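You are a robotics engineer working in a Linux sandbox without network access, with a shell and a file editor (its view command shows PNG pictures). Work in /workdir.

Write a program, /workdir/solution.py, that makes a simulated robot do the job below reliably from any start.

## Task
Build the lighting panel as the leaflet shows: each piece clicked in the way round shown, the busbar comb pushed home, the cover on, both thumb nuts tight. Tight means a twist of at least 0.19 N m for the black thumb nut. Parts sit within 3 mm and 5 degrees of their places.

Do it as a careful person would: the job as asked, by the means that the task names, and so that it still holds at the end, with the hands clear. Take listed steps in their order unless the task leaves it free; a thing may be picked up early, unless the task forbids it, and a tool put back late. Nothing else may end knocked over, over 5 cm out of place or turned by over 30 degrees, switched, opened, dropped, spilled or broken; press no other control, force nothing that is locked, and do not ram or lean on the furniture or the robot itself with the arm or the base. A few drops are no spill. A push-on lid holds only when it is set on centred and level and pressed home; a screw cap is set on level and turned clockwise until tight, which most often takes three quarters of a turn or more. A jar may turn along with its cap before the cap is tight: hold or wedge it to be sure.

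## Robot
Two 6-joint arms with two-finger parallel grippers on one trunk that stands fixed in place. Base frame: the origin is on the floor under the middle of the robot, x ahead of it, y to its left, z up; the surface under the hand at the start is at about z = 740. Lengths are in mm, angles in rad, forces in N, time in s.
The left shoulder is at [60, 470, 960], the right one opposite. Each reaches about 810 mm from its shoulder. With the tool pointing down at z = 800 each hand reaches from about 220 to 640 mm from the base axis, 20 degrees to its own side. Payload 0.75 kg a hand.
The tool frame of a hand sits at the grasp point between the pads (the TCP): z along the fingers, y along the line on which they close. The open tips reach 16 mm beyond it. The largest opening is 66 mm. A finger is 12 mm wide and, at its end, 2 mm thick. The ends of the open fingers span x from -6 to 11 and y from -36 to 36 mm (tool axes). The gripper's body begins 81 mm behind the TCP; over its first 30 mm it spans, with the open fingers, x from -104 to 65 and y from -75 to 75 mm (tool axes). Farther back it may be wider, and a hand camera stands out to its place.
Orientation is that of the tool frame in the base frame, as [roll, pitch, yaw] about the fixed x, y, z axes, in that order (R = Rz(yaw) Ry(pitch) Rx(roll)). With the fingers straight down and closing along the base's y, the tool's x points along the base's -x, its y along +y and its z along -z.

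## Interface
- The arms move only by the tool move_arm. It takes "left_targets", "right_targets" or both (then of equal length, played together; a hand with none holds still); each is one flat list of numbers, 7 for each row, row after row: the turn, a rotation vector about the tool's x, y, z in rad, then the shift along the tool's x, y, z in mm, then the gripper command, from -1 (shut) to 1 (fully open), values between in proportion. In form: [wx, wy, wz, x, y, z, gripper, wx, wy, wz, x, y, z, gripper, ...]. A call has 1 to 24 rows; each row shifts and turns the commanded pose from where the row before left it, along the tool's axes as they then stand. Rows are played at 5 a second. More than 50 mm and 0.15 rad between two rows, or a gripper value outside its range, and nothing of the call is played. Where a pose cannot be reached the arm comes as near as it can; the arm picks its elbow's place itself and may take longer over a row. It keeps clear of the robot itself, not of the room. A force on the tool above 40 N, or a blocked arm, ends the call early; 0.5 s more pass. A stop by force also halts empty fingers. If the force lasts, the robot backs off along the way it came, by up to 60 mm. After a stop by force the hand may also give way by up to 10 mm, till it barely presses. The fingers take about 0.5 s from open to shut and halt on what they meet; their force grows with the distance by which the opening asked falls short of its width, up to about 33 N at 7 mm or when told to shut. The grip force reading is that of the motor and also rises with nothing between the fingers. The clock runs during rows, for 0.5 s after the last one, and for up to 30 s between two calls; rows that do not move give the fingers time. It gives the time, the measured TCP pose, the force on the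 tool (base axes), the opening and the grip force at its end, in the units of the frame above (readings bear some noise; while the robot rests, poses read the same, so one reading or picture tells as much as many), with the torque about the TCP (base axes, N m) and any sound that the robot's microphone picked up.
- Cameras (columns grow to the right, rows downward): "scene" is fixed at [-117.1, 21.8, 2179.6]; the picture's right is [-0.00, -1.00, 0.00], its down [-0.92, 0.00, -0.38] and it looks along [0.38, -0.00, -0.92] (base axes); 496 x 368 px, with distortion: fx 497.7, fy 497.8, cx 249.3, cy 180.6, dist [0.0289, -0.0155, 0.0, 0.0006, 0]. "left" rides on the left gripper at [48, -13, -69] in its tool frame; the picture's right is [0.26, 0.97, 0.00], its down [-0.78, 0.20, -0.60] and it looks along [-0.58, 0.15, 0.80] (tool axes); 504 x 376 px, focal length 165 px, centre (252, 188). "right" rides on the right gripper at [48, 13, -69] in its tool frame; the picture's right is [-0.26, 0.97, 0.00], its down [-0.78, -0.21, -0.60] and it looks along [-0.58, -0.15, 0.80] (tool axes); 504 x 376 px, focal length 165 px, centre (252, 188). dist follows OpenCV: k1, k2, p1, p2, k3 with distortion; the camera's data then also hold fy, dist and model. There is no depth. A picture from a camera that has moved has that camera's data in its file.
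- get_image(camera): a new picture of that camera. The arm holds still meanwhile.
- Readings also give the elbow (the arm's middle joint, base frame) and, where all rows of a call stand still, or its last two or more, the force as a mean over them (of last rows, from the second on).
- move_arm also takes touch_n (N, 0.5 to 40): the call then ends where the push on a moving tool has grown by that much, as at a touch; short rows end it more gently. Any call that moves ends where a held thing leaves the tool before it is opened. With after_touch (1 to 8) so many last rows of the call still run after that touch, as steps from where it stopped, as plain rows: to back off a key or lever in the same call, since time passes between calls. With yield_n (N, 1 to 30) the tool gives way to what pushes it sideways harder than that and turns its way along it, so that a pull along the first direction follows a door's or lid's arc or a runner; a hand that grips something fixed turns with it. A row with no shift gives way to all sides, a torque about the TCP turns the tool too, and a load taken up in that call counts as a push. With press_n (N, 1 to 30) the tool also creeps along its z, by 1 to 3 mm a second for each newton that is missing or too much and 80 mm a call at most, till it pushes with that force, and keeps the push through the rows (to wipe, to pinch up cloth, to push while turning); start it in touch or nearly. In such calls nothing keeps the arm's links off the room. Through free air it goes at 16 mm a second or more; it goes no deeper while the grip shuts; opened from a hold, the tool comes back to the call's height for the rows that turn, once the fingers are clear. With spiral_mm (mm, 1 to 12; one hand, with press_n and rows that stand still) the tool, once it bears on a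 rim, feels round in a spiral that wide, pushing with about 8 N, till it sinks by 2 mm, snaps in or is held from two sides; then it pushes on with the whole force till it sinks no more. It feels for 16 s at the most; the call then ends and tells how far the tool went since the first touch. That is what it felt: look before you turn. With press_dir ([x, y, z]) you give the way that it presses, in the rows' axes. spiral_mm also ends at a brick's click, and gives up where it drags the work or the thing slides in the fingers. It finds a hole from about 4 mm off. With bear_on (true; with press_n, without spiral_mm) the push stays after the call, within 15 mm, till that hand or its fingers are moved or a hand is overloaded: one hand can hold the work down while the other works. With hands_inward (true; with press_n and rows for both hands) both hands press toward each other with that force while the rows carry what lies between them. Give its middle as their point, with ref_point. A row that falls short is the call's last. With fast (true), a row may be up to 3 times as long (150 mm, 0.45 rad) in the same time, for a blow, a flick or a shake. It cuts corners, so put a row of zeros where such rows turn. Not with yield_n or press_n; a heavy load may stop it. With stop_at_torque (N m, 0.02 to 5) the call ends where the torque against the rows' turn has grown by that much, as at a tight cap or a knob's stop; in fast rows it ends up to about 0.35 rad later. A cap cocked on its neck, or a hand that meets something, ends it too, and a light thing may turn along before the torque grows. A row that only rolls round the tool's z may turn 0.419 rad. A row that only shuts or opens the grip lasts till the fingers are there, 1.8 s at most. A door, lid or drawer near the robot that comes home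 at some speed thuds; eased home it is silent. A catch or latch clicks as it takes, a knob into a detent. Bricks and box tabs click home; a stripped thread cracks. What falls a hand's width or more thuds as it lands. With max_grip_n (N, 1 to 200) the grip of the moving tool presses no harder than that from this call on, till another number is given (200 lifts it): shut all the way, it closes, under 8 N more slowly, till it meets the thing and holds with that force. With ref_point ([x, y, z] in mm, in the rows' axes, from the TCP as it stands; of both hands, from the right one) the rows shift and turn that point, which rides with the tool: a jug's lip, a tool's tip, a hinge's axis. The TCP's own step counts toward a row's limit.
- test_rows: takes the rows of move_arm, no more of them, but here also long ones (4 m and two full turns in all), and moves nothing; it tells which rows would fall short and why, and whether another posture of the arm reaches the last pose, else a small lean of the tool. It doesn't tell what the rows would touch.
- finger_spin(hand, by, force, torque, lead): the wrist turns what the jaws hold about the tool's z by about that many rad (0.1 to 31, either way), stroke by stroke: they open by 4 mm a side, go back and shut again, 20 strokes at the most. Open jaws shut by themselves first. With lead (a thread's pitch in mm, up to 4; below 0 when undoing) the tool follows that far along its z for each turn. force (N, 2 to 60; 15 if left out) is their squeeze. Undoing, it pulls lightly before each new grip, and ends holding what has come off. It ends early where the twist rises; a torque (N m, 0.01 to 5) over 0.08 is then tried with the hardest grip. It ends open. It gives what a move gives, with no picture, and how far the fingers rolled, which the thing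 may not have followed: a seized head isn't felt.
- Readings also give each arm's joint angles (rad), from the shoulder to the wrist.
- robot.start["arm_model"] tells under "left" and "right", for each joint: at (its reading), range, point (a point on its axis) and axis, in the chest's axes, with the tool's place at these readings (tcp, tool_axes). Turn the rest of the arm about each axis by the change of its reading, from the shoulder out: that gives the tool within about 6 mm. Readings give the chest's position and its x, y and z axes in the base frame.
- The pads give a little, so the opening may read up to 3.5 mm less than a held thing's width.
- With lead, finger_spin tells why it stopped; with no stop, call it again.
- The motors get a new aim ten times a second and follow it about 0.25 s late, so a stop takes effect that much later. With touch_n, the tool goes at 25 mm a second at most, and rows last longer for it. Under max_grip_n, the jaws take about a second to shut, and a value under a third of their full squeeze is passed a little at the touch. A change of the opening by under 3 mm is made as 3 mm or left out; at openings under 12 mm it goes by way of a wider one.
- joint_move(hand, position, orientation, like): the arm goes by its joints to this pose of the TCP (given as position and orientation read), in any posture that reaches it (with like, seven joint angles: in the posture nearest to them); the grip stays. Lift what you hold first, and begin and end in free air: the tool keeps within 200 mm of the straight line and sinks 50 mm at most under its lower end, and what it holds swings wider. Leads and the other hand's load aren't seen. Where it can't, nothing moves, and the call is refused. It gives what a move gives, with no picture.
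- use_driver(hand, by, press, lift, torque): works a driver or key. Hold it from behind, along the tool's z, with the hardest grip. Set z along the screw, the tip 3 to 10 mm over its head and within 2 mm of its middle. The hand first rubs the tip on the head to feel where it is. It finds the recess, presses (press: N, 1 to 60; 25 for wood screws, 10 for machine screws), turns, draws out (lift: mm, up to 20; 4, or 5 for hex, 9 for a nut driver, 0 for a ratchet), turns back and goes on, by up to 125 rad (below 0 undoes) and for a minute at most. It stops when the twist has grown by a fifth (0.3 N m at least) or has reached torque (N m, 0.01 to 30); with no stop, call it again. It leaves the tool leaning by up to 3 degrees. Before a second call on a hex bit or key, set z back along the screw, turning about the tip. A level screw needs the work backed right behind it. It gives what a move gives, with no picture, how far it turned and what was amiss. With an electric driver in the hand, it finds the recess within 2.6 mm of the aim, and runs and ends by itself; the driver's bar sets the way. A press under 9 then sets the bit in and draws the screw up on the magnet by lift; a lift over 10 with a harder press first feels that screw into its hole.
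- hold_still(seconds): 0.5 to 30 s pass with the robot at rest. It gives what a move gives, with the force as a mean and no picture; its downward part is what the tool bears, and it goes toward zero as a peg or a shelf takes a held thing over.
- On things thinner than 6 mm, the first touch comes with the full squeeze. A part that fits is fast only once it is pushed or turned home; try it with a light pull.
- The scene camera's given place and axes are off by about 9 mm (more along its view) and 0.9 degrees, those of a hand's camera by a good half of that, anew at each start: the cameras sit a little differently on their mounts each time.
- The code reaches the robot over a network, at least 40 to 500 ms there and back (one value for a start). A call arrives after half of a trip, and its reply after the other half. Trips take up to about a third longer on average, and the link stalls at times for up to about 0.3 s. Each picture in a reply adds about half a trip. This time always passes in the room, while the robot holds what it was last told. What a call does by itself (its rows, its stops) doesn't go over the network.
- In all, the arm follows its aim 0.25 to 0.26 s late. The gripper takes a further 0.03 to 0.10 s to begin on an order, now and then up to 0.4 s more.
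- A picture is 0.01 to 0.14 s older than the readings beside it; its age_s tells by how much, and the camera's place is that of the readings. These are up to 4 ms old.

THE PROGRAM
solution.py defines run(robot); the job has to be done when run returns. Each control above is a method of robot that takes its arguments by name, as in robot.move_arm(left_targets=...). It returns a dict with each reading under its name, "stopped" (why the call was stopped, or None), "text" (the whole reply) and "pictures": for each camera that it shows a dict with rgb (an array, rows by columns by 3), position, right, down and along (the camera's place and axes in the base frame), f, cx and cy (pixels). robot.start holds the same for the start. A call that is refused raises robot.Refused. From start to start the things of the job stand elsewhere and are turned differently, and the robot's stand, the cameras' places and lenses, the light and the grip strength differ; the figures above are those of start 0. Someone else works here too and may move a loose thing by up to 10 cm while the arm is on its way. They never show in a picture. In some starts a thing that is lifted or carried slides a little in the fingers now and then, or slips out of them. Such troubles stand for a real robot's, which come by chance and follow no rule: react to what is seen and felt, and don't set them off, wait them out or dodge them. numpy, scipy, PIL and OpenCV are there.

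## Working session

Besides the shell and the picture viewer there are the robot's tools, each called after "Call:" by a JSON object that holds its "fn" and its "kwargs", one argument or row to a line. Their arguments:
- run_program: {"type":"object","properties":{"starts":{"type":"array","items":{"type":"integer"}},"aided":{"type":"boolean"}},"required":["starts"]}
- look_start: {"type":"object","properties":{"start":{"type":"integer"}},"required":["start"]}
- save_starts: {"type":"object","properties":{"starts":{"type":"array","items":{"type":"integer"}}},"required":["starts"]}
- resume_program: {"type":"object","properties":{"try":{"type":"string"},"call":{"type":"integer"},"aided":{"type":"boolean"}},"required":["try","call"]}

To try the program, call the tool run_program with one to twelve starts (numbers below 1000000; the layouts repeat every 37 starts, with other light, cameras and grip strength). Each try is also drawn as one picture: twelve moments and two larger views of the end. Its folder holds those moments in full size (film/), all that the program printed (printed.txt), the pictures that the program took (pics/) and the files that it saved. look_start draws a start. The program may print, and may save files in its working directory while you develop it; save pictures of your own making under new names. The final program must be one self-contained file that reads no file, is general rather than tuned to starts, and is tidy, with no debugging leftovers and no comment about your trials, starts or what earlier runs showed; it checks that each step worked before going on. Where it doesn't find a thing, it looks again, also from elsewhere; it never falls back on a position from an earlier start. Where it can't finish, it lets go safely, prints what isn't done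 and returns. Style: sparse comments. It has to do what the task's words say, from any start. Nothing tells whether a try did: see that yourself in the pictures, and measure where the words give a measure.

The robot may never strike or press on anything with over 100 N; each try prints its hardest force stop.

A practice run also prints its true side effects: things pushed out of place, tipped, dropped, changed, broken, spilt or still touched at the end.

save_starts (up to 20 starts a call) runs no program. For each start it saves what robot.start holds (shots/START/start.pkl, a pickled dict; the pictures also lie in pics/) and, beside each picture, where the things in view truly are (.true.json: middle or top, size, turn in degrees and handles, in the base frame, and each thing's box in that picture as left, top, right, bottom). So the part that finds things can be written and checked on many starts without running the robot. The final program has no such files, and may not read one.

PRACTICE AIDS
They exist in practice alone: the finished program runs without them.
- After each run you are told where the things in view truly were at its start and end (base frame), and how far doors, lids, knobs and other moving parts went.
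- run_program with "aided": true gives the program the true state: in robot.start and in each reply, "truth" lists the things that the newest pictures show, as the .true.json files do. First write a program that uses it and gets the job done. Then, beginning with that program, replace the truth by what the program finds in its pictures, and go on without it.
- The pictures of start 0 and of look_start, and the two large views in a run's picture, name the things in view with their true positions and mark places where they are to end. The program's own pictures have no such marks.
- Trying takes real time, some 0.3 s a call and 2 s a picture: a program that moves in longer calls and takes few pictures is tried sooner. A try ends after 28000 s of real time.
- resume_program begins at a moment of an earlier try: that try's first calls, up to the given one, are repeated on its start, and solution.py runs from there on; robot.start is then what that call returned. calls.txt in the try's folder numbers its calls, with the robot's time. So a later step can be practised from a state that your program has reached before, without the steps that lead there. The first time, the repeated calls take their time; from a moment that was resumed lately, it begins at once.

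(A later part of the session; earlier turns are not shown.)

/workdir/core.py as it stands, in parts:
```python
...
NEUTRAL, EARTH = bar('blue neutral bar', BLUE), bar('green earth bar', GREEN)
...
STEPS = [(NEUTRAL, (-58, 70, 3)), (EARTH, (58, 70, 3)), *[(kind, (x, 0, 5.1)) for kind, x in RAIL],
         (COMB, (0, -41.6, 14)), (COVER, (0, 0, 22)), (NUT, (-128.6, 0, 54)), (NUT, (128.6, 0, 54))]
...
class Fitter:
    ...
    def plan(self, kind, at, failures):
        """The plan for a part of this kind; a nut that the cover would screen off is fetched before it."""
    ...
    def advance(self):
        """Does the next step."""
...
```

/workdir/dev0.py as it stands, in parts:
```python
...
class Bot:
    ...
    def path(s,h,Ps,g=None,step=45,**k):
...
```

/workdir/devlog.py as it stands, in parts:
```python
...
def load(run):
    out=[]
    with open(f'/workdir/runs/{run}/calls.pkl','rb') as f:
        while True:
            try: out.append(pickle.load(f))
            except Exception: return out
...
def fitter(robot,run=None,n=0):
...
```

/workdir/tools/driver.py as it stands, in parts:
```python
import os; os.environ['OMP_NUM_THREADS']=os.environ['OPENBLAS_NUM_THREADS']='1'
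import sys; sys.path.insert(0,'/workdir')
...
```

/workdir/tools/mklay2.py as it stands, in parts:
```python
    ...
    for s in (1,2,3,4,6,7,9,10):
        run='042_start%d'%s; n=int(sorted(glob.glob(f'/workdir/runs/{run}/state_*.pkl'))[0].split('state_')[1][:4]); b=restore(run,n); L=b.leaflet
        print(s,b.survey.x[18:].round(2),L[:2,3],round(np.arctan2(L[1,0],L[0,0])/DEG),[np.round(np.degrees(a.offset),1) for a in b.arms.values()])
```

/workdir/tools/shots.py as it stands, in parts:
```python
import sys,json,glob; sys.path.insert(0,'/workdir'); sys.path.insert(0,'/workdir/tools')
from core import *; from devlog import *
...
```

```bash
cd /workdir && cat src/70_bench.py
```

```text
# ---------------------------------------------------------------- what is on the bench

def clearance(pts, berth, things, floor=TABLE):
    """For each row of points, the least room left to the things and the bench, up to 20 mm."""
    room = np.minimum(pts[..., 2] - floor, 20 + berth)
    lo, hi = pts.min((0, 1)) - 20, pts.max((0, 1)) + 20
    for shape, pose in things:
        box = apply(pose, shape.corners)
        if (box.min(0) < hi).all() and (box.max(0) > lo).all():
            local = (pts - pose[:3, 3]) @ pose[:3, :3]
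            near = ((local > shape.bounds[0] - 15) & (local < shape.bounds[1] + 15)).all(-1)
            if near.any():
                room[near] = np.minimum(room[near], shape.distance(local[near]))
    return (room - berth).min(-1)


class Bench:
    """The arms, the cameras and all that is known of the things."""

    def __init__(self, robot):
        self.robot = robot
        self.arms = {hand: Arm(robot, hand, self.listen) for hand in HANDS}
        self.mounts = {hand: find_mount([(robot.start['pictures'][hand], arm.width)], usual_mount(arm.side))[0]
                       for hand, arm in self.arms.items()}
        self.survey = Survey(self.arms, self.mounts)
        self.gains, self.heard, self.floor, self.lost = {}, '', TABLE + 85, []
        self.panel, self.leaflet, self.lid, self.loose, self.fitted, self.used = BASE, None, None, [], [], None

    def listen(self, reply):
        self.heard += reply['text']
        for arm in self.arms.values():
            arm.note(reply)
            if arm.load:
                arm.load.pose = arm.pose @ arm.hold

    def other(self, arm):
        return self.arms[HANDS[arm.side > 0]]

    def scenery(self, *skip):
        base = self.survey.base
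        fixed = [] if self.leaflet is None else [(self.panel, base), (LEAFLET, base @ self.leaflet)]
        fixed += [] if self.lid is None else [(COVER.shape, base @ self.lid)]
        return fixed + [(t.shape, t.pose) for t in self.loose if t not in skip]

    def picture(self, arm, picture=None):
        hand = arm.hand
        view = View(picture or self.robot.get_image(camera=hand)['pictures'][hand], self.survey.camera(hand, arm.read), hand, arm.read)
        hide_fingers(view, self.mounts[hand], arm.width)
        self.other(arm).hide(view)
        if self.gains.get(hand) is None:
            self.gains[hand] = white_balance(view)
        if self.gains[hand] is not None:
            view.balance(self.gains[hand])
        return view

    def room(self, arm, M, width=None, skip=(), load=True):
        """Room that the hand, and what it holds, has at these poses."""
        things = self.scenery(arm.load, *skip) + [(PALM, self.other(arm).pose)]
        room = clearance(spanned(M, hand_points(arm.width if width is None else width)), BERTH, things, self.floor)
        if arm.load and load:
            room = np.minimum(room, clearance(spanned(M @ arm.hold, arm.load.kind.skin), 0.0, things))
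        return np.minimum(room, off_stand(M) + 10)

    def within(self, place):
        """How far a place lies inside the part of the bench that things stood on."""
        return cv2.pointPolygonTest(self.used, place[:2].tolist(), True)

    def free_places(self, thing):
        """Spots with room for a thing, each with a cost for near neighbours."""
        grid = np.mgrid[250:661:15, -560:561:15].reshape(2, -1).T.astype(float)
        room = np.array([300.0 * (self.within(p) > 0.6 * thing.shape.radius) for p in grid])
        for shape, pose in self.scenery(thing):
            hull = cv2.convexHull(apply(pose, shape.corners)[:, :2].astype(np.float32))
            room = np.minimum(room, [-cv2.pointPolygonTest(hull, p, True) for p in grid.tolist()])
        room -= thing.shape.radius
        places = []
        for k in np.argsort(np.linalg.norm(grid - [330, 0], axis=1) - 5 * np.minimum(room, 40)):
            if room[k] > 6 and len(places) < 18 and all(norm(grid[k] - p[:2]) > 65 for p, _ in places):
                places.append((np.r_[grid[k], TABLE], 0.8 * np.exp(-room[k] / 20)))
        if COVER in self.fitted:
            places += [(apply(self.survey.base, (x, y, 54)), 1.0) for x, y in ((-95, -62), (95, -62), (-60, 60), (0, 60), (60, 60))]
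        return places

    def travel(self, arm, goal):
        """Goes to these joint angles, by a higher way where that is needed."""
        arm.anchor()
        ends = arm.place(np.array([arm.q, goal]))
        least = self.room(arm, ends) - 1
        ways = []
        for rise in (0, 40, 80, 130, 200):
            way = [arm.q, arm.raised(arm.q, rise), arm.raised(goal, rise), goal]
            path = np.vstack([np.linspace(a, b, 2 + int(np.abs(b - a).max() / 0.04)) for a, b in itertools.pairwise(way)])
            M = arm.place(path)
            need = np.min([np.linalg.norm(M[:, :3, 3] - end[:3, 3], axis=1) * 0.1 + r for end, r in zip(ends, least)], axis=0)
            ways.append(((self.room(arm, M) - np.minimum(need, 12)).min(), way[1:]))
            if ways[-1][0] >= 0:
                break
        spare, way = max(ways, key=lambda w: w[0])
        if spare < -10:
            raise Trouble('no free way for the %s arm' % arm.hand)
        arm.follow(way)

    def park(self, *arms):
        for arm in arms or self.arms.values():
            if arm.away:
                self.travel(arm, arm.home)

    def go_and_look(self, arm, target, distance, rank=0, side=np.zeros(3)):
        """Takes a picture of a place from a free pose near the one that the arm is in, if possible from that side."""
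        M = viewpoints(self.mounts[arm.hand], target, distance, attitudes())
        M = M[arm.room(M) > 3]
        q = arm.solve(M)
        cost = np.abs(q - arm.q) @ [1, 1, 1, 0.4, 0.4, 0.3] + 6 * (1 + M[:, 2, 2]) + 8 * M[:, :3, 2] @ side
        free = (k for k in np.roll(np.argsort(cost), -7 * rank)[:90] if self.room(arm, M[k:k + 1])[0] > 12)
        for k in itertools.islice(free, 1):
            self.park(self.other(arm))
            self.travel(arm, q[k])
            return self.picture(arm)
        return None

    def calibrate(self):
        """Finds the base and the leaflet, and the errors of the joints' readings from views of the base."""
        views = [self.picture(arm, self.robot.start['pictures'][hand]) for hand, arm in self.arms.items()]
        seen = [(view, fit.pose) for view in views if (fit := self.sight_base(view, True))]
        scene = View(self.robot.start['pictures']['scene'], camera_pose(self.robot.start['pictures']['scene']))
        scene.balance(white_balance(scene))
        for arm, y in itertools.product(self.arms.values(), (0, 150, -100)):
            view = None if seen else self.go_and_look(arm, np.array([400, y * arm.side, TABLE]), 360)
            seen += [(view, fit.pose)] if view and (fit := self.sight_base(view, True)) else []
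        if not seen:
            raise Trouble('the base was not found')
        seen += [(scene, fit.pose)] if (fit := find_base(scene)) else []
        self.leaflet = find_leaflet(seen)
        for arm in self.arms.values():
            for k, (distance, rank) in enumerate(((330, 0), (300, 4), (240, 8), (260, 12), (220, 2))):
                view = self.go_and_look(arm, apply(self.survey.base, Z * 10), distance, rank)
                seen += [(view, fit.pose)] if view and (fit := self.sight_base(view, k < 2)) else []
        self.leaflet = find_leaflet(seen)
        views = [view for view, _ in seen if view.hand]
        for view in views:
            view.pose = self.survey.camera(view.hand, view.angles)
        for hand in HANDS:
            own = [view for view in views if view.hand == hand]
            self.gains[hand] = self.gains[hand] * colour_cast(own, self.survey.base)
            for view in own:
                view.balance(self.gains[hand])
        return views

    def sight_base(self, view, afresh=False):
        """Fits the base in a view and refines the survey by it."""
        fits = [find_base(view)] if afresh else []
        if self.survey.sightings:
            fits.append(Fit(view, self.panel, self.survey.base, self.survey.doubt(view), self.scenery()[1:]))
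        fit = max((f for f in fits if f and f.share > 0.33), key=lambda f: f.support, default=None)
        if fit:
            self.survey.add(view, fit)
        return fit

    def short(self, kind):
        """How many parts with the body of this kind are not accounted for."""
        kinds = self.fitted + [thing.kind for thing in self.loose]
        return sum(k in FAMILY[kind] for k, _ in STEPS) - sum(k in FAMILY[kind] for k in kinds)

    def wanted(self, kind):
        """Whether to look for such a part; one too many is allowed, as a known one may have been moved."""
        return self.short(kind) > -any(t.kind in FAMILY[kind] and kind is not COVER for t in self.loose)

    def sort_out(self, family):
        """Shares the kinds of a family that are still to be fitted out among its things, by their votes."""
        things = [t for t in self.loose if t.kind in family]
        slots = [family.index(kind) for kind, _ in STEPS[len(self.fitted):] if kind in family]
        votes = np.reshape([t.votes.max(1) - t.votes.max() + 25 * (np.array(family) == t.kind) for t in things], (-1, len(family)))
        given = dict(zip(*linear_sum_assignment(-votes[:, slots])))
        for i, thing in enumerate(things):
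            thing.become(family[slots[given[i]] if i in given else votes[i].argmax()])

    def observe(self, view, earlier=(), discover=True):
        """Brings what is known of the loose things up to date with a view."""
        held = [arm.load for arm in self.arms.values()]
        for thing in list(self.loose):
            if thing in self.loose and thing not in held and view.grain(thing.middle) < COARSE:
                self.check(thing, view, earlier)
        if discover and any(self.short(kind) > 0 for kind in FAMILY):
            self.discover(view, earlier)
        for family in set(FAMILY.values()):
            self.sort_out(family)

    def check(self, thing, view, earlier):
        others, grain = self.scenery(thing), view.grain(thing.middle)
        if weigh([view], thing.shape, thing.pose, others).shown < (0.3 if thing.kind is COVER else 0.6):
            return
        thing.looks += 1
        if (thing.looks < 3 or grain < 1.1 * thing.grain) and self.examine(view, earlier, lookalikes(thing, view)):
            return
        fit, sharp = Fit(view, thing.shape, thing.pose, thing.doubt, others), grain < 1.3 * thing.grain
        if not plausible(thing.kind, fit.share, weigh([view], thing.shape, fit.pose, others), 0.65 if sharp else 0.5):
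            return self.forget(thing, thing.doubt is not ON_BENCH)
        thing.pose, thing.grain = settled(thing.kind, fit.pose) if sharp else thing.pose, min(grain, thing.grain)
        thing.vote(view, others)

    def discover(self, view, earlier):
        """Examines the patches of a view that have the colour of a missing part."""
        backdrop = Backdrop(view, self.scenery())
        places = np.moveaxis(np.mgrid[190:830:3.0, -740:740:3.0, TABLE + 15:TABLE + 16], 0, -1)[:, :, 0]
        px = view.project(places)[0]
        usable = view.free(px) & (view.grain(places) < COARSE)
        for colour, blur, least, kinds in CLUES:
            like, untried, failures = likeness(view.hue, colour), usable.copy(), 0
            while failures < 3 and any(map(self.wanted, kinds)):
                clue = view.sample(px, np.float32(np.maximum(like - backdrop.like, 0) * ~backdrop.covered)) * usable
                clue = cv2.GaussianBlur(clue, (0, 0), blur / 3) * untried
                peak = np.unravel_index(clue.argmax(), clue.shape)
                if clue[peak] < least:
                    break
                found = self.examine(view, earlier, guesses(backdrop, px[peak], kinds))
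                untried &= np.linalg.norm(places - places[peak], axis=2) > (1.5 if found else 4) * blur
                failures += not found
                if found:
                    self.examine(view, earlier, lookalikes(found, view))
                    backdrop = Backdrop(view, self.scenery())

    def examine(self, view, earlier, rough):
        """Takes in the guess that explains the views best, if need be in place of things that were misread."""
        best, most = None, 0
        for kind, pose in rough:
            size, others = 0.06 * kind.shape.radius + 2, self.scenery(*self.in_the_way(kind, pose))
            kind, pose = max(variants(kind, pose), key=lambda v: weigh([view], v[0].shape, v[1], others, 400).gain)
            fit = Fit(view, kind.shape, pose, spread((size, size, 1), (0.3, 0.3, 7)), others)
            if fit.share < kind.clarity:
                continue
            pose = settled(kind, fit.pose)
            rivals = self.in_the_way(kind, pose)
            others = self.scenery(*rivals)
            here = weigh([view], kind.shape, fit.pose, others)
            if plausible(kind, fit.share, here) and here.shown > (0.4 if kind is COVER else 0.65) and not clash(kind, pose, others):
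                views = [view] + [v for v in earlier if v.grain(pose[:3, 3]) < COARSE]
                weight = weigh(views, kind.shape, pose, others)
                gain = weight.gain * fit.share - 1.03 * sum(
                    max(0, weigh(views, t.shape, t.pose, others).gain) * Fit(view, t.shape, t.pose, t.doubt, others).share for t in rivals)
                if gain > most and plausible(kind, fit.share, weight, 0.8):
                    best, most = (Thing(kind, pose), rivals, views), gain
        return best and self.admit(*best)

    def admit(self, thing, rivals, views):
        self.loose = [t for t in self.loose if t not in rivals] + [thing]
        thing.grain, thing.looks = views[0].grain(thing.middle), max([t.looks for t in rivals], default=0)
        for view in views:
            thing.vote(view, self.scenery(thing))
        return thing

    def in_the_way(self, kind, pose):
        held = [arm.load for arm in self.arms.values()]
        return [t for t in self.loose if t not in held and clash(kind, pose, [(t.shape, t.pose)])]

    def forget(self, thing, fell=False):
        say('   forget', thing.kind.name, thing.middle)
        self.loose.remove(thing)
        self.lost.append((thing.kind, thing.middle, fell))

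    def look(self, target, distance, rank=0, side=np.zeros(3)):
        """A view of a place by the nearer hand that can give one, in a list that is empty if neither can."""
        for arm in sorted(self.arms.values(), key=lambda a: norm(a.root - target) + 150 * bool(a.load) - 60 * a.away):
            view = self.go_and_look(arm, target, distance, rank, side)
            if view:
                return [view]
        return []

    def search(self, kinds, near=None, views=()):
        """Looks the bench over, nearest to a place first, until these kinds of part are accounted for."""
        spots = np.mgrid[230:791:35, -700:701:35, TABLE + 10:TABLE + 11].reshape(3, -1).T
        local = apply(inv(self.survey.base @ self.leaflet), spots)
        spots = spots[(np.hypot(spots[:, 0] - 60, np.abs(spots[:, 1]) - 470) < 760) & ((np.abs(local[:, 0]) > 220) | (local[:, 1] < -20))]
        apart = np.exp(-((spots[:, None] - spots) ** 2).sum(2) / 2 / 110 ** 2)
        weight = np.exp(-np.linalg.norm(spots - (self.survey.base[:3, 3] if near is None else near), axis=1) / (600 if near is None else 90))
        grain = np.full(len(spots), np.inf)
        for distance, limit, rank in ((250, 2.1, 0), (190, 1.4, 3)):
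            earlier = []
            for _ in range(16 if near is None else 6):
                for view in views:
                    self.observe(view, earlier)
                    earlier.append(view)
                    px, depth = view.project(spots)
                    open_view = view.free(px, 20) & (cast(self.scenery(), view.pose[:3, 3], view.rays(px))[0] > depth - 60)
                    grain = np.where(open_view, np.minimum(grain, view.grain(spots)), grain)
                views = []
                if all(self.short(kind) <= 0 for kind in kinds):
                    return
                if (grain < limit).all():
                    break
                k = (apart @ (weight * (grain >= limit)) * (grain >= limit)).argmax()
                views, grain[apart[k] > 0.85] = self.look(spots[k], distance, rank), 0

    def retrieve(self, kind, near):
        """Looks round a place for a part that has fallen, and may lie any way up and on other things."""
        for offset in (0 * X, -120 * X, 140 * Y, -140 * Y, 120 * X):
            spot = np.r_[(near + offset)[:2], TABLE + 20]
            views = [view for side in (0 * X, Y - 0.4 * X, -Y - 0.4 * X) for view in self.look(spot, 170 + kind.shape.radius, 0, 0.7 * side)]
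            for view in views:
                self.observe(view, discover=False)
            if views and self.rummage(kind, views, spot):
                return self.sort_out(FAMILY[kind])

    def recall(self, needed):
        """Looks for the parts that have gone missing, and all over for one of the kind that is needed."""
        lost, self.lost = self.lost, []
        for kind, near, fell in reversed(lost):
            if fell and self.short(kind) > 0:
                self.retrieve(kind, near)
            if self.short(kind) > 0:
                self.search([kind], near)
            if not fell and self.short(kind) > 0:
                self.retrieve(kind, near)
        if self.short(needed) > 0 and not any(t.kind is needed for t in self.loose):
            self.search([needed])
            for y in (0, 330, -330):
                if self.short(needed) > 0:
                    self.retrieve(needed, np.array([450, y, TABLE]))

    def rummage(self, kind, views, spot):
        others = self.scenery()
        backdrops, relief = [Backdrop(view, others) for view in views], Relief(others, spot, 260)
        places, clue, count = relief.places + Z * 10, 0, 0.7
        colours = [kind.shape.colour[0]] + [colour for colour, *_, kinds in CLUES if kind in kinds]
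        for backdrop in backdrops:
            view = backdrop.view
            like = np.max([likeness(view.hue, np.multiply(colour, shade)) for colour in colours for shade in (1, 0.7)], axis=0)
            px, depth = view.project(places)
            seen = view.free(px) & (view.grain(places) < COARSE) & (view.sample(px, backdrop.depth) > depth - 10)
            clue, count = clue + view.sample(px, np.float32(np.maximum(like - backdrop.like, 0))) * seen, count + seen
        clue = cv2.GaussianBlur(clue / count * (places[..., 0] > 200) * (places[..., 2] < TABLE + 100), (0, 0), kind.shape.radius / 6 + 2)
        best, most = None, 0
        for _ in range(4):
            middle = places[np.unravel_index(clue.argmax(), clue.shape)]
            clue[np.linalg.norm((places - middle)[..., :2], axis=2) < kind.shape.radius + 10] = 0
            backdrops.sort(key=lambda b: -b.view.free(b.view.project(middle + disc(kind.shape.radius))[0]).mean() / b.view.grain(middle))
            views = [b.view for b in backdrops]
            for pose in fallen_guesses(kind, backdrops, relief, middle):
                pose, share = fit_all(views, kind.shape, pose, spread(0.06 * kind.shape.radius + 2, 8), others)
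                weight = weigh(views, kind.shape, pose, others)
                LOG.append((pose, share, weight))
                if plausible(kind, share, weight, 0.92) and weight.gain * share > most and not clash(kind, pose, others):
                    best, most = pose, weight.gain * share
            if best is not None:
                return self.admit(Thing(kind, settled(kind, best)), [], views)
        return None

    def take_stock(self):
        """Finds the base and all the parts, and looks at the fronts of those that could be mistaken."""
        self.search(FAMILY, views=self.calibrate())
        for thing in list(self.loose):
            if thing in self.loose and thing.margin < 120:
                for view in self.look(thing.middle, 170, 0, thing.pose[:3, 2] * [1, 1, 0]):
                    self.observe(view)
        self.open_up()

    def open_up(self):
        self.floor = TABLE
        corners = [apply(pose, shape.corners)[:, :2] for shape, pose in self.scenery() if shape is not LEAFLET]
        self.used = cv2.convexHull(np.float32(np.vstack(corners)))
```

```bash
cd /workdir && cat src/65_find.py; grep -v "^   " runs/046_start5/log.txt | cut -c1-260 | head -60
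```

```text
# ---------------------------------------------------------------- finding things

COARSE = 2.6
ON_BENCH = spread((4, 4, 1.2), (0.4, 0.4, 3))
LEAFLET = Shape([(-222, 222, -8, 6, 0, 316, WHITE)])
FAMILY = {kind: (kind,) for kind, _ in STEPS} | {
    kind: family for family in ((MAIN, TRIP, TIMER), (GREEN_BREAKER, YELLOW_BREAKER, BLUE_BREAKER)) for kind in family}
CLUES = [(WHITE, 45, 0.3, [COVER]), (WHITE, 9, 0.3, [TIMER, YELLOW_BREAKER, BLANK]), (BLUE, 6, 0.15, [NEUTRAL, BLUE_BREAKER]),
         (GREEN, 6, 0.15, [EARTH, GREEN_BREAKER]), (YELLOW, 6, 0.15, [YELLOW_BREAKER]), (BLACK, 7, 0.3, [STOP, NUT]),
         (COPPER, 9, 0.02, [COMB])]


class Thing:
    """A loose part; votes hold the evidence for each of its variants, grain that of its best picture."""

    def __init__(self, kind, pose):
        self.kind, self.pose = kind, pose
        self.votes, self.grain, self.looks = np.zeros(len(variants(kind, pose))).reshape(len(FAMILY[kind]), -1), np.inf, 0

    @property
    def shape(self):
        return self.kind.shape

    @property
    def middle(self):
        return apply(self.pose, self.shape.centre)

    @property
    def margin(self):
        return np.inf if self.votes.size < 2 else np.diff(np.sort(self.votes.ravel()))[-1]

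    @property
    def doubt(self):
        lies_flat = norm(self.pose - settled(self.kind, self.pose)) < 1e-3 and apply(self.pose, self.shape.corners)[:, 2].min() < TABLE + 1
        return ON_BENCH if lies_flat else spread(3, 3)

    def vote(self, view, others):
        if self.margin < 1500:
            self.votes += np.reshape([weigh([view], kind.shape, pose, others, 5000).gain for kind, pose in variants(self.kind, self.pose)],
                                     self.votes.shape)

    def become(self, kind):
        """Takes a kind of its family, the way round that has the most votes."""
        self.kind, votes = kind, self.votes[FAMILY[kind].index(kind)]
        if votes[-1] > votes[0] + 25:
            self.pose, self.votes = self.pose @ HALF_TURN, self.votes[:, ::-1].copy()


def likeness(seen, colour):
    """How well hues agree with colours, from 0 to 1."""
    want = hues(np.asarray(colour, np.float32))
    vivid = np.maximum(np.hypot(want[..., 1] - 0.15, 2 * want[..., 2]) - 0.25, 0)
    bright, warm, green = np.moveaxis(seen - want, -1, 0)
    warm = warm / (np.where(warm < 0, 0.11, 0.065) + 0.3 * vivid + 0.18 * np.clip(4.8 - want[..., 0], 0, 1))
    return np.exp(-0.5 * ((bright / np.where(bright < 0, 0.5, 0.35)) ** 2 + warm ** 2 + (green / (0.04 + 0.15 * vivid)) ** 2))


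def explained(seen, colour, owner):
    """How well hues agree with what the rays meet; the bench has planks of several shades."""
    bright, warm, green = np.moveaxis(seen, -1, 0)
    warm = warm - np.clip(warm, 0.28 + 0.3 * np.clip(5.05 - bright, 0, 0.3), 0.55)
    bench = np.exp(-0.5 * ((np.minimum(bright - 4.9, 0) / 0.45) ** 2 + (np.maximum(bright - 5.3, 0) / 0.12) ** 2
                           + (warm / 0.05) ** 2 + ((green - 0.02) / 0.04) ** 2))
    return np.where(owner < 0, 0.85 * bench, likeness(seen, colour))


def patch(view, shape, pose, count):
    """Points over what a view shows of a shape: pixels, depths, colours and the area that each stands for."""
    box, depth = view.project(apply(pose, shape.corners))
    lo, hi = np.clip([box.min(0), box.max(0)], -150, view.size + 149)
    pitch = max(1.0, np.sqrt(np.prod(hi - lo) / count))
    px = np.mgrid[lo[0] + pitch / 2:hi[0]:pitch, lo[1] + pitch / 2:hi[1]:pitch].reshape(2, -1).T
    depth, colour, owner = cast([(shape, pose)], view.pose[:3, 3], view.rays(px[:len(px) * (depth.max() > 0)]))
    k = np.flatnonzero(owner == 0)
    return px[k], depth[k], colour[k], pitch * pitch


Weight = collections.namedtuple('Weight', 'gain agreement lead shown')


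def weigh(views, shape, pose, others, count=800):
    """The pixels that a shape explains better than the other things do. Per pixel in view, how well and how much better
    it explains them. The share of it that is in view."""
    own = rival = seen = whole = 1e-6
    for view in views:
        px, depth, colour, area = patch(view, shape, pose, count)
        behind, *backdrop = cast(others, view.pose[:3, 3], view.rays(px))
        hue, shown = view.sample(px, view.hue), area * (view.free(px, 0) & (behind > depth - 3))
        own, rival = own + likeness(hue, colour) @ shown, rival + explained(hue, *backdrop) @ shown
        seen, whole = seen + shown.sum(), whole + area * len(px) + 1
    return Weight(own - rival, own / seen, (own - rival) / seen, seen / whole)


class Backdrop:
    """The depth of the known things in a view, and how well they and the bare bench explain each pixel."""

    def __init__(self, view, things):
        grid = np.moveaxis(np.mgrid[0.5:view.size[1]:2, 0.5:view.size[0]:2][::-1], 0, -1)
        depth, colour, owner = (cv2.resize(np.float32(v).reshape(*grid.shape[:2], -1), view.hidden.shape[::-1], interpolation=0)
                                for v in cast(things, view.pose[:3, 3], view.rays(grid.reshape(-1, 2))))
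        self.view, self.depth = view, depth
        self.like = np.float32(explained(view.hue, colour, owner))
        self.covered = cv2.dilate(np.uint8(owner >= 0), np.ones((5, 5), np.uint8)) > 0

    def gains(self, px, depth, colour):
        """How much better these colours explain the pixels."""
        seen = self.view.free(px, 0) & (self.view.sample(px, self.depth) > depth - 8)
        return (likeness(self.view.sample(px, self.view.hue), colour) - self.view.sample(px, self.like)) * seen

    def slide(self, shape, pose, shifts):
        """The gains of a shape at a pose after each of these shifts."""
        view = self.view
        px, depth, colour, area = patch(view, shape, pose, 220)
        pts = view.pose[:3, 3] + view.rays(px) * depth[:, None]
        return self.gains(*view.project(pts + shifts[:, None]), colour).sum(1) * area


def find_leaflet(sightings):
    """The leaflet's pose in the base's frame, by its print; sightings are (view, the base's pose in it)."""
    x, z = np.mgrid[-204:205:12, 8:301:12].reshape(2, -1)
    ink = 0.35 * (np.abs((x + 70) % 134 - 67) < 46) * (np.abs((z - 8) % 88 - 44) < 27) * (z < 270)
    ink = ink * np.where((x < -70) & (z > 180), 3, 1) + 0.45 * (x < 24) * (z > 280)
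    pts, best = np.c_[x, 0 * x, z], np.array([0.0, 250, 0])
    for reach, step in (((144, 80, 12), (16, 16, 4)), ((18, 24, 4), (6, 6, 2))):
        tries = best + np.array(list(itertools.product(*[range(-r, r + 1, s) for r, s in zip(reach, step)])))
        poses = np.array([frame(rot(Z * a * DEG) @ rot(X * -0.5), (x, y, 0)) for x, y, a in tries])
        score = 0
        for view, base in sightings:
            px, depth = view.project(spanned(base @ poses, pts))
            seen = view.free(px) & (depth > 0)
            count = seen.sum(1) + 1e-6
            a, b = (seen * (v - (seen * v).sum(1)[:, None] / count[:, None]) for v in (-view.sample(px, view.hue[..., 0]), ink))
            score = score + np.sqrt(count) * (a * b).sum(1) / np.sqrt((a * a).sum(1) * (b * b).sum(1) + 1)
        best = tries[score.argmax()]
    return poses[score.argmax()]


def colour_cast(views, base):
    """Gains that would give the base its known colours."""
    misses = []
    for view in views:
        px, _, colour, _ = patch(view, BASE, base, 3000)
        misses.append((hues(colour) - view.sample(px, view.hue))[view.free(px) & (colour[:, 0] > 100)])
    return np.exp(1.12 * np.linalg.solve(HUE, np.median(np.vstack([np.zeros(3), *misses]), axis=0)))


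def settled(kind, pose):
    """The nearest pose in which a part lies flat on the bench, unless it leans or lies on something else."""
    k, middle = np.abs(pose[2, :3]).argmax(), apply(pose, kind.shape.centre)
    up = pose[:3, k] * np.sign(pose[2, k])
    flat = kind.resting(rot(np.cross(up, Z) * np.arccos(min(up[2], 1)) / max(norm(up[:2]), 1e-9)) @ pose[:3, :3], middle)
    return flat if middle[2] - apply(flat, kind.shape.centre)[2] < 5 and up[2] > np.cos(5 * DEG) else pose


def variants(kind, pose):
    """The parts that share a body with this one, each both ways round."""
    return [(other, pose @ turn) for other in FAMILY[kind] for turn in (np.eye(4), HALF_TURN)[:1 + (len(kind.turns) == 1)]]


def plausible(kind, share, weight, slack=1.0):
    return share > kind.clarity * slack and weight.agreement > 0.4 * slack and weight.lead > 0.2 * (slack - 0.9)


def disc(radius, steps=7):
    grid = np.mgrid[-steps:steps + 1, -steps:steps + 1, 0:1].reshape(3, -1).T * radius / steps
    return grid[np.linalg.norm(grid, axis=1) < 1.05 * radius]


def guesses(backdrop, px, kinds):
    """Kinds and rough poses on the bench that may explain a pixel and what lies round it."""
    found = []
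    for kind in kinds:
        shifts = disc(0.7 * kind.shape.radius + 5)
        for R in kind.rests[:2]:
            middle = backdrop.view.on_plane(px, apply(kind.resting(R, X), kind.shape.centre)[2])[0]
            turns = (0,) if kind is NUT else range(0, 180 if R is FLAT[0] and len(kind.turns) > 1 else 360, 15)
            poses = [kind.resting(rot(Z * a * DEG) @ R, middle) for a in turns]
            gains = np.array([backdrop.slide(kind.shape, pose, shifts) for pose in poses])
            best = gains.max(1)
            peaks = np.flatnonzero((best >= np.roll(best, 1)) & (best >= np.roll(best, -1)))
            found += [(best[k], kind, shifted(poses[k], shifts[gains[k].argmax()])) for k in peaks[np.argsort(-best[peaks])[:2]]]
    most = max(gain for gain, _, _ in found)
    return [(kind, pose) for gain, kind, pose in found if gain > 0.5 * most or kind is COMB]


def tumbles(kind):
    """Orientations all round, with those on a face among them."""
    if kind is NUT:
        ups = [(np.sin(a), 0, np.cos(a)) for a in np.arange(0, 181, 15) * DEG]
    else:
        ups = [(np.sin(a) * np.cos(b), np.sin(a) * np.sin(b), np.cos(a)) for a in np.arange(0, 41 if kind is COVER else 181, 18) * DEG
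               for b in np.linspace(0, 2 * np.pi, max(1, 4 * round(5 * np.sin(a))), False) if b < 6.28 / len(kind.turns)]
    tilts = [Rotation.align_vectors([Z], [up])[0].as_matrix() for up in ups]
    return [rot(Z * a * DEG) @ R for R in tilts for a in range(0, 360, 18)]


class Relief:
    """The heights of the things round a place."""

    def __init__(self, things, middle, radius):
        self.corner, steps = middle[:2] - radius, np.arange(0, 2 * radius, 2.0)
        self.places = np.dstack([*np.meshgrid(steps + self.corner[0], steps + self.corner[1], indexing='ij'), np.zeros((len(steps),) * 2)])
        eye = np.r_[middle[:2], 2e4]
        depth = cast(things, eye, (self.places.reshape(-1, 3) - eye) / 2e4)[0]
        self.places[..., 2] = cv2.dilate(2e4 - depth.reshape(len(steps), -1), np.ones((2, 2)))

    def drop(self, pts, shifts):
        """Sets the heights of level shifts so that the points come to lie on the things."""
        i, j = (np.clip((pts[:, k] + shifts[:, k, None] - self.corner[k]) / 2, 0, len(self.places) - 1).astype(int) for k in (0, 1))
        return np.c_[shifts[:, :2], (self.places[i, j, 2] - pts[:, 2]).max(1)]


def fallen_guesses(kind, backdrops, relief, middle):
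    """Rough poses, any way up, in which a part would lie near a place and explain the views."""
    pts, shifts, found = skin(kind.shape, max(5, kind.shape.radius / 15)), disc(0.5 * kind.shape.radius + 8, 5), []
    for R in tumbles(kind):
        pose = frame(R, middle - R @ kind.shape.centre)
        lower = apply(pose, pts)
        moves = relief.drop(lower[lower[:, 2] < middle[2] + 3], shifts)
        found.append((backdrops[0].slide(kind.shape, pose, moves), pose, moves))
    found = sorted(found, key=lambda f: -f[0].max())[:max(100, len(found) // 5)]
    found = [(gains + sum(b.slide(kind.shape, pose, moves) for b in backdrops[1:]), pose, moves) for gains, pose, moves in found]
    poses = [shifted(pose, moves[gains.argmax()]) for gains, pose, moves in sorted(found, key=lambda f: -f[0].max())]
    flat = [pose for pose in poses if np.abs(pose[2, :3]).max() > 0.999]
    return poses[:14] + flat[:8]


def fit_all(views, shape, pose, cov, others):
    """The pose that suits several views, and the mean share of its edges that they show."""
    for _ in range(2):
        fits = []
        for view in views:
            fits.append(Fit(view, shape, pose, cov, others))
            if fits[-1].share > 0.25:
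                pose, cov = fits[-1].pose, np.linalg.inv(np.linalg.inv(cov) + fits[-1].info / 4) + spread(1.0, 0.7)
    return pose, np.average([fit.share for fit in fits], weights=[fit.edges.weight.sum() + 1e-6 for fit in fits])


def lookalikes(thing, view):
    """Other kinds and poses that would show much the same outline."""
    kind, pose = thing.kind, thing.pose
    if thing.doubt is not ON_BENCH or kind in (NUT, COVER):
        return []
    if len(FAMILY[kind]) == 1:
        turned = twisted(pose, np.r_[0, 0, 0, Z * np.pi], apply(pose, (kind.shape.lo[0] + kind.shape.hi[0]) / 2))
        return [(kind, turned)] * int(kind is COMB or pose[2, 2] < 0.9) + [(kind, pose @ frame(p=X * x)) for x in (-36, -18, 18, 36) if kind is COMB]
    if abs(pose[2, 1]) > 0.1:
        return []
    other = YELLOW_BREAKER if kind in FAMILY[TIMER] else TIMER
    if abs(pose[2, 0]) < 0.9:
        return [(other, pose @ frame(p=X * x)) for x in (-9, 9)]
    top = view.project(thing.middle + Z * kind.shape.bounds[1, 0])[0]
    return [(other, other.resting(pose[:3, :3], view.on_plane(top, TABLE + 2 * other.shape.bounds[1, 0])[0]))]


def clash(kind, pose, things):
    return clearance(apply(pose, kind.flesh)[None], 0.0, things, 0)[0] < -3




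LOG = []


  16 things, shift [4.7  4.55 0.13], bad []
 == step 0 blue neutral bar call 38 view 0 cpu 23
  takeL passR passL fitL 237 cost 10.98 call 38 tilt 30.0 room 28.61
  passR passL fitL 343 cost 9.61 call 48 tilt 52.96 room 59.11
49: the blue neutral bar slipped.
  drag inf call 58
  drag inf call 71
  drag inf call 81
  drag inf call 91
  drag inf call 101
111: found no way to bring the blue neutral bar.
111: found no way to bring the blue neutral bar.
111: found no way to bring the blue neutral bar.
FAILED recent call last):
. File "solution.py", line 13, in run
.   F.advance(); save(F.bench,'_%d'%F.step); nv=dump_views(nv)
.   ~~~~~~~~~^^
. File "/workdir/core.py", line 2417, in advance
.   raise Trouble('the %s could not be fitted' % kind.name)
core.Trouble: the blue neutral bar could not be fitted

step 0 call 111 cpu 36 wall 163 MB 462
```

```bash
cd /workdir && cut -c1-220 runs/046_start5/log.txt | head -80; ls runs/046_start5 runs/046_start5/views | head -60; cat devlog.py
```

```text
  16 things, shift [4.7  4.55 0.13], bad []
 == step 0 blue neutral bar call 38 view 0 cpu 23
  takeL passR passL fitL 237 cost 10.98 call 38 tilt 30.0 room 28.61
   look 0.51 [2488.6    0.7    0.6    1. ] [ 0.4  1.  -0.9  0.   0.1 -0.3] inf
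   in [ 0.4  0.1  0.   0.2  0.  -0. ] width 25.1 26.0
   held 0.55 0.54 0.55 [7.2 7.1 9.6] [ 0.7  0.3 -0.5  0.   0.9 -0.3] 25.1 inf
  passR passL fitL 343 cost 9.61 call 48 tilt 52.96 room 59.11
49: the blue neutral bar slipped.
   forget blue neutral bar [633.5 134.3 811.9]
  drag inf call 58
   look 0.42 [2421.1    0.8    0.8    1. ] [-1.2  1.9 -0.6  0.1  0.1 -1. ] inf
   drag [  0. 120.   0.] [-0.2 -1.3  1.9 -0.  -0.1 -0.2] [ 3.2 -2.4  9.7]
   dragged [  0.1 125.3   1.    0.2   0.3   0.4] [ 4.9 -4.8  3.8]
  drag inf call 71
   look 0.45 [2209.6    0.7    0.7    1. ] [ 0.  -0.2 -0.4  0.   0.1  0.1] inf
   drag [-12.5  21.7   0. ] [ 0.7  0.5  1.6 -0.  -0.   0.1] [-1.8  1.2  8. ]
   dragged [-13.   27.3   1.6   0.4   0.6   0.3] [ 7.5 -4.3  4.2]
  drag inf call 81
   look 0.45 [2216.9    0.7    0.7    1. ] [ 0.2 -0.2 -0.1  0.   0.  -0. ] inf
   drag [12.5 21.7  0. ] [ 0.8 -0.4  1.6  0.  -0.1 -0.1] [ 2.2 -0.4 10.8]
   dragged [12.6 21.9  1.2  0.1  0.3  0.2] [-6.2 -1.2  8.8]
  drag inf call 91
   look 0.45 [2248.5    0.7    0.7    1. ] [-0.  -0.1 -0.1  0.   0.   0.1] inf
   drag [-21.7 -12.5   0. ] [-0.9  1.   1.6 -0.   0.4  0. ] [-2.6  1.1  8.1]
   dragged [-24.6 -12.9   1.9  -0.2   1.1  -0.1] [ 7.4 -0.6  4.7]
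  drag inf call 101
   look 0.45 [2276.4    0.8    0.8    1. ] [ 0.1 -0.   0.2  0.  -0.   0.1] inf
   drag [25.  0.  0.] [-1.   0.6  1.7  0.   0.3 -0. ] [-0.9 -0.2 11.1]
   dragged [23.3  1.   1.3 -0.   0.6  0.2] [-8.6  2.2  8.9]
111: found no way to bring the blue neutral bar.
111: found no way to bring the blue neutral bar.
111: found no way to bring the blue neutral bar.
FAILED recent call last):
. File "solution.py", line 13, in run
.   F.advance(); save(F.bench,'_%d'%F.step); nv=dump_views(nv)
.   ~~~~~~~~~^^
. File "/workdir/core.py", line 2417, in advance
.   raise Trouble('the %s could not be fitted' % kind.name)
core.Trouble: the blue neutral bar could not be fitted

step 0 call 111 cpu 36 wall 163 MB 462
runs/046_start5:
calls.pkl
calls.txt
film
film.png
log.txt
pics
printed.txt
solution.py
state_0038.pkl
views

runs/046_start5/views:
000.jpg
001.jpg
002.jpg
003.jpg
004.jpg
005.jpg
006.jpg
import sys, pickle, time, traceback, os, numpy as np, cv2
import core
np.set_printoptions(precision=2,suppress=True,linewidth=170)
class Logged:
    def __init__(s,robot,budget=500):
        s._r=robot; s.start=robot.start; s.Refused=robot.Refused; s.f=open('calls.pkl','wb'); pickle.dump(('start',{},robot.start),s.f); s.n=0; s.last=robot.start; s.budget=budget
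    def __getattr__(s,name):
        if name.startswith('__'): raise AttributeError(name)
        def call(**k):
            s.budget-=1
            if s.budget<0: raise SystemError('budget')
            r=getattr(s._r,name)(**k); s.n+=1; s.last=r; pickle.dump((name,k,r),s.f); s.f.flush(); return r
        return call
    def __reduce__(s): return (type(None),())
def load(run):
    out=[]
    with open(f'/workdir/runs/{run}/calls.pkl','rb') as f:
        while True:
            try: out.append(pickle.load(f))
            except Exception: return out
KINDS={k.name:k for k,_ in core.STEPS}
class P(pickle.Pickler):
    def persistent_id(s,o):
        if isinstance(o,Logged): return ('robot',)
        if isinstance(o,core.Grasps): return ('grasps',o.kind.name)
        if isinstance(o,core.Kind): return ('kind',o.name)
        if isinstance(o,core.Shape):
            for k in KINDS.values():
                if k.shape is o: return ('shape',k.name)
def save(b,tag=''):
    with open(f'state_{b.robot.n:04d}{tag}.pkl','wb') as f: P(f).dump(b)
def fitter(robot,run=None,n=0):
    F=core.Fitter.__new__(core.Fitter)
    if run is None: F.__init__(robot); return F
    b=F.bench=restore(run,n,robot); F.hands=core.Hands(b); F.grasps=core.functools.cache(lambda kind: core.Grasps(kind,b.arms.values()))
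    if b.used is None: b.open_up()
    b.panel=core.BASE
    b.lid=None
    for k,at in core.STEPS[:F.step]:
        if k is core.COVER: b.lid=core.frame(p=at)
        else: b.panel=b.panel.plus(k.shape,at)
    return F
def dump_views(first=0):
    os.makedirs('views',exist_ok=True)
    for i,(v,t) in enumerate(core.SHOW): cv2.imwrite('views/%03d.jpg'%(first+i),draw(v,t,2),[1,85])
    n=first+len(core.SHOW); core.SHOW.clear(); return n
class Tee:
    """full log to a file, short lines to stdout"""
    def __init__(s): s.o=sys.stdout; s.f=open('log.txt','w'); s.buf=''; sys.stdout=s
    def write(s,t):
        s.f.write(t); s.f.flush(); s.buf+=t
        while '\n' in s.buf:
            l,s.buf=s.buf.split('\n',1)
            if not l.startswith(' '): s.o.write(l[:200]+'\n')
    def flush(s): pass
def restore(run,n,robot=None):
    import glob
    class U(pickle.Unpickler):
        def persistent_load(s,i): return robot if i[0]=='robot' else None if i[0]=='grasps' else KINDS[i[1]] if i[0]=='kind' else KINDS[i[1]].shape
    b=U(open(glob.glob(f'/workdir/runs/{run}/state_{n:04d}*.pkl')[0],'rb')).load()
    if robot is not None: robot.n=n
    if isinstance(getattr(b,'used',None),list): b.used=cv2.convexHull(np.float32(b.used)) if b.used else None
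    if not isinstance(getattr(b,'lost',None),list): b.lost=[]
    return b
def truth(r):
    t=r.get('truth',[]); return t['things'] if isinstance(t,dict) else t
def sounds(r):
    return [l for l in r['text'].split('\n') if not l.startswith(('left','right','chest','time_s','truth'))]
def draw(view,things,s=2,flip=True):
    im=cv2.resize(np.clip(view.rgb,0,255).astype(np.uint8)[:,:,::-1],None,fx=s,fy=s,interpolation=cv2.INTER_CUBIC)
    for i,(sh,pose) in enumerate(things):
        e=core.Edges(view,sh,pose,things[:i]+things[i+1:])
        if not len(e.px): continue
        e.scan(3); r,w=e.match(np.zeros(6),0.9)
        for p,k in zip(e.px,w/e.weight): cv2.circle(im,tuple(np.rint((p+.5)*s-.5).astype(int).tolist()),0 if s<2 else 1,(0,255,0) if k>0.3 else (0,0,255),-1)
    return im[::-1,::-1].copy() if flip and view.hand!='scene' else im
def tile(ims,cols,fn='/workdir/v/a.png'):
    ims=list(ims); h=max(i.shape[0] for i in ims); w=max(i.shape[1] for i in ims)
    ims=[np.pad(i,((0,h-i.shape[0]),(0,w-i.shape[1]),(0,0))) for i in ims]
    while len(ims)%cols: ims.append(ims[0]*0)
    cv2.imwrite(fn,np.vstack([np.hstack(ims[k:k+cols]) for k in range(0,len(ims),cols)]))
def compare(b,T):
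    """things vs truth, after removing the common shift"""
    T=[t for t in T if t['name'] in KINDS]; out=[]; d=[]
    for t in T:
        c=np.array(t['centre']); th=min(b.loose,key=lambda x:np.linalg.norm(x.middle-c),default=None); d.append((t,th,th.middle-c))
    m=np.median([x[2] for x in d],axis=0); bad=[]
    for t,th,e in d:
        if np.linalg.norm(e-m)>9 or th.kind.name!=t['name']: bad.append((t['name'],th.kind.name,(e-m).round()))
    return f'{len(b.loose)} things, shift {m}, bad {bad}'
```

```bash
cd /workdir && cat > tools/replay.py <<'E'
import os; os.environ['OMP_NUM_THREADS']=os.environ['OPENBLAS_NUM_THREADS']='1'
import sys; sys.path.insert(0,'/workdir')
from core import *
from devlog import *
import glob
class End(BaseException): pass
class Replay:
    class Refused(Exception): pass
    def __init__(s,run,n,until,off=0):
        s.c=load(run); s.n=n; s.until=until; s.start=s.c[0][2]; s.off=off
    def __getattr__(s,name):
        if name.startswith('__'): raise AttributeError(name)
        def call(**k):
            if s.n>=s.until or s.n+1-s.off>=len(s.c): raise End()
            s.n+=1; nm,kk,r=s.c[s.n-s.off]
            if nm!=name: print('DIVERGED',s.n,nm,name); raise End()
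            return r
        return call
def replay(run,until,off=0):
    ns=sorted(int(os.path.basename(f)[6:10]) for f in glob.glob(f'/workdir/runs/{run}/state_*.pkl')); n=max(k for k in ns if k<=until)
    r=Replay(run,n,until,off); F=fitter(r,run,n)
    try:
        while F.step<16: F.advance()
    except End: pass
    except Trouble as t: print('T',t)
    return F
E
cat > /tmp/a.py <<'E'
import sys; sys.path.insert(0,'/workdir/tools')
from replay import *
F=replay('046_start5',111); b=F.bench
t=[t for t in b.loose if t.kind is NEUTRAL][0]; print(t.pose, t.middle)
p=F.plan(NEUTRAL,STEPS[0][1],[]); print(p.first.min(1),p.cost,p.seated.min(1), len(p.spots))
g=p.grasps
for a in (0,1):
    k=np.flatnonzero(np.isfinite(p.first[a])); print(a,[(int(i),g.width[i],round(p.first[a,i],1),np.isfinite(g.passing[i] if a==0 else g.passing[:,i]).sum()) for i in k][:10])
for o in b.loose: print(o.kind.name,o.middle)
E
python /tmp/a.py 2>&1 | tail -30
```

```text
   look 0.45 [2276.4    0.8    0.8    1. ] [ 0.1 -0.   0.2  0.  -0.   0.1] inf
   drag [25.  0.  0.] [-1.   0.6  1.7  0.   0.3 -0. ] [-0.9 -0.2 11.1]
   dragged [23.3  1.   1.3 -0.   0.6  0.2] [-8.6  2.2  8.9]
111: found no way to bring the blue neutral bar.
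111: found no way to bring the blue neutral bar.
111: found no way to bring the blue neutral bar.
T the blue neutral bar could not be fitted
[[ -1.    -0.03   0.   628.82]
 [ -0.03   0.99  -0.1  297.87]
 [  0.    -0.1   -0.99 752.16]
 [  0.     0.     0.     1.  ]] [628.82 296.53 739.12]
[inf inf] inf [0.63  inf] 0
0 []
1 []
white panel cover [415.19 388.47 765.8 ]
white blanking piece [343.83  39.64 748.9 ]
black earth leakage trip [342.73 -92.4  757.9 ]
busbar comb [290.99  50.05 748.25]
red main switch [ 370.26 -394.04  757.9 ]
blue breaker [ 360.67 -194.49  778.3 ]
yellow breaker [ 345.27 -254.29  778.3 ]
green breaker [ 490.1  -165.61  778.3 ]
grey time switch [ 610.51 -161.16  757.9 ]
green earth bar [631.52 363.73 748.  ]
black thumb nut [ 690.45 -252.86  748.55]
blue breaker [ 540.55 -249.47  778.3 ]
green breaker [ 510.07 -313.24  778.3 ]
black end stop [ 589.55 -445.42  744.8 ]
black thumb nut [ 636.26 -275.14  748.55]
blue neutral bar [628.82 296.53 739.12]
```

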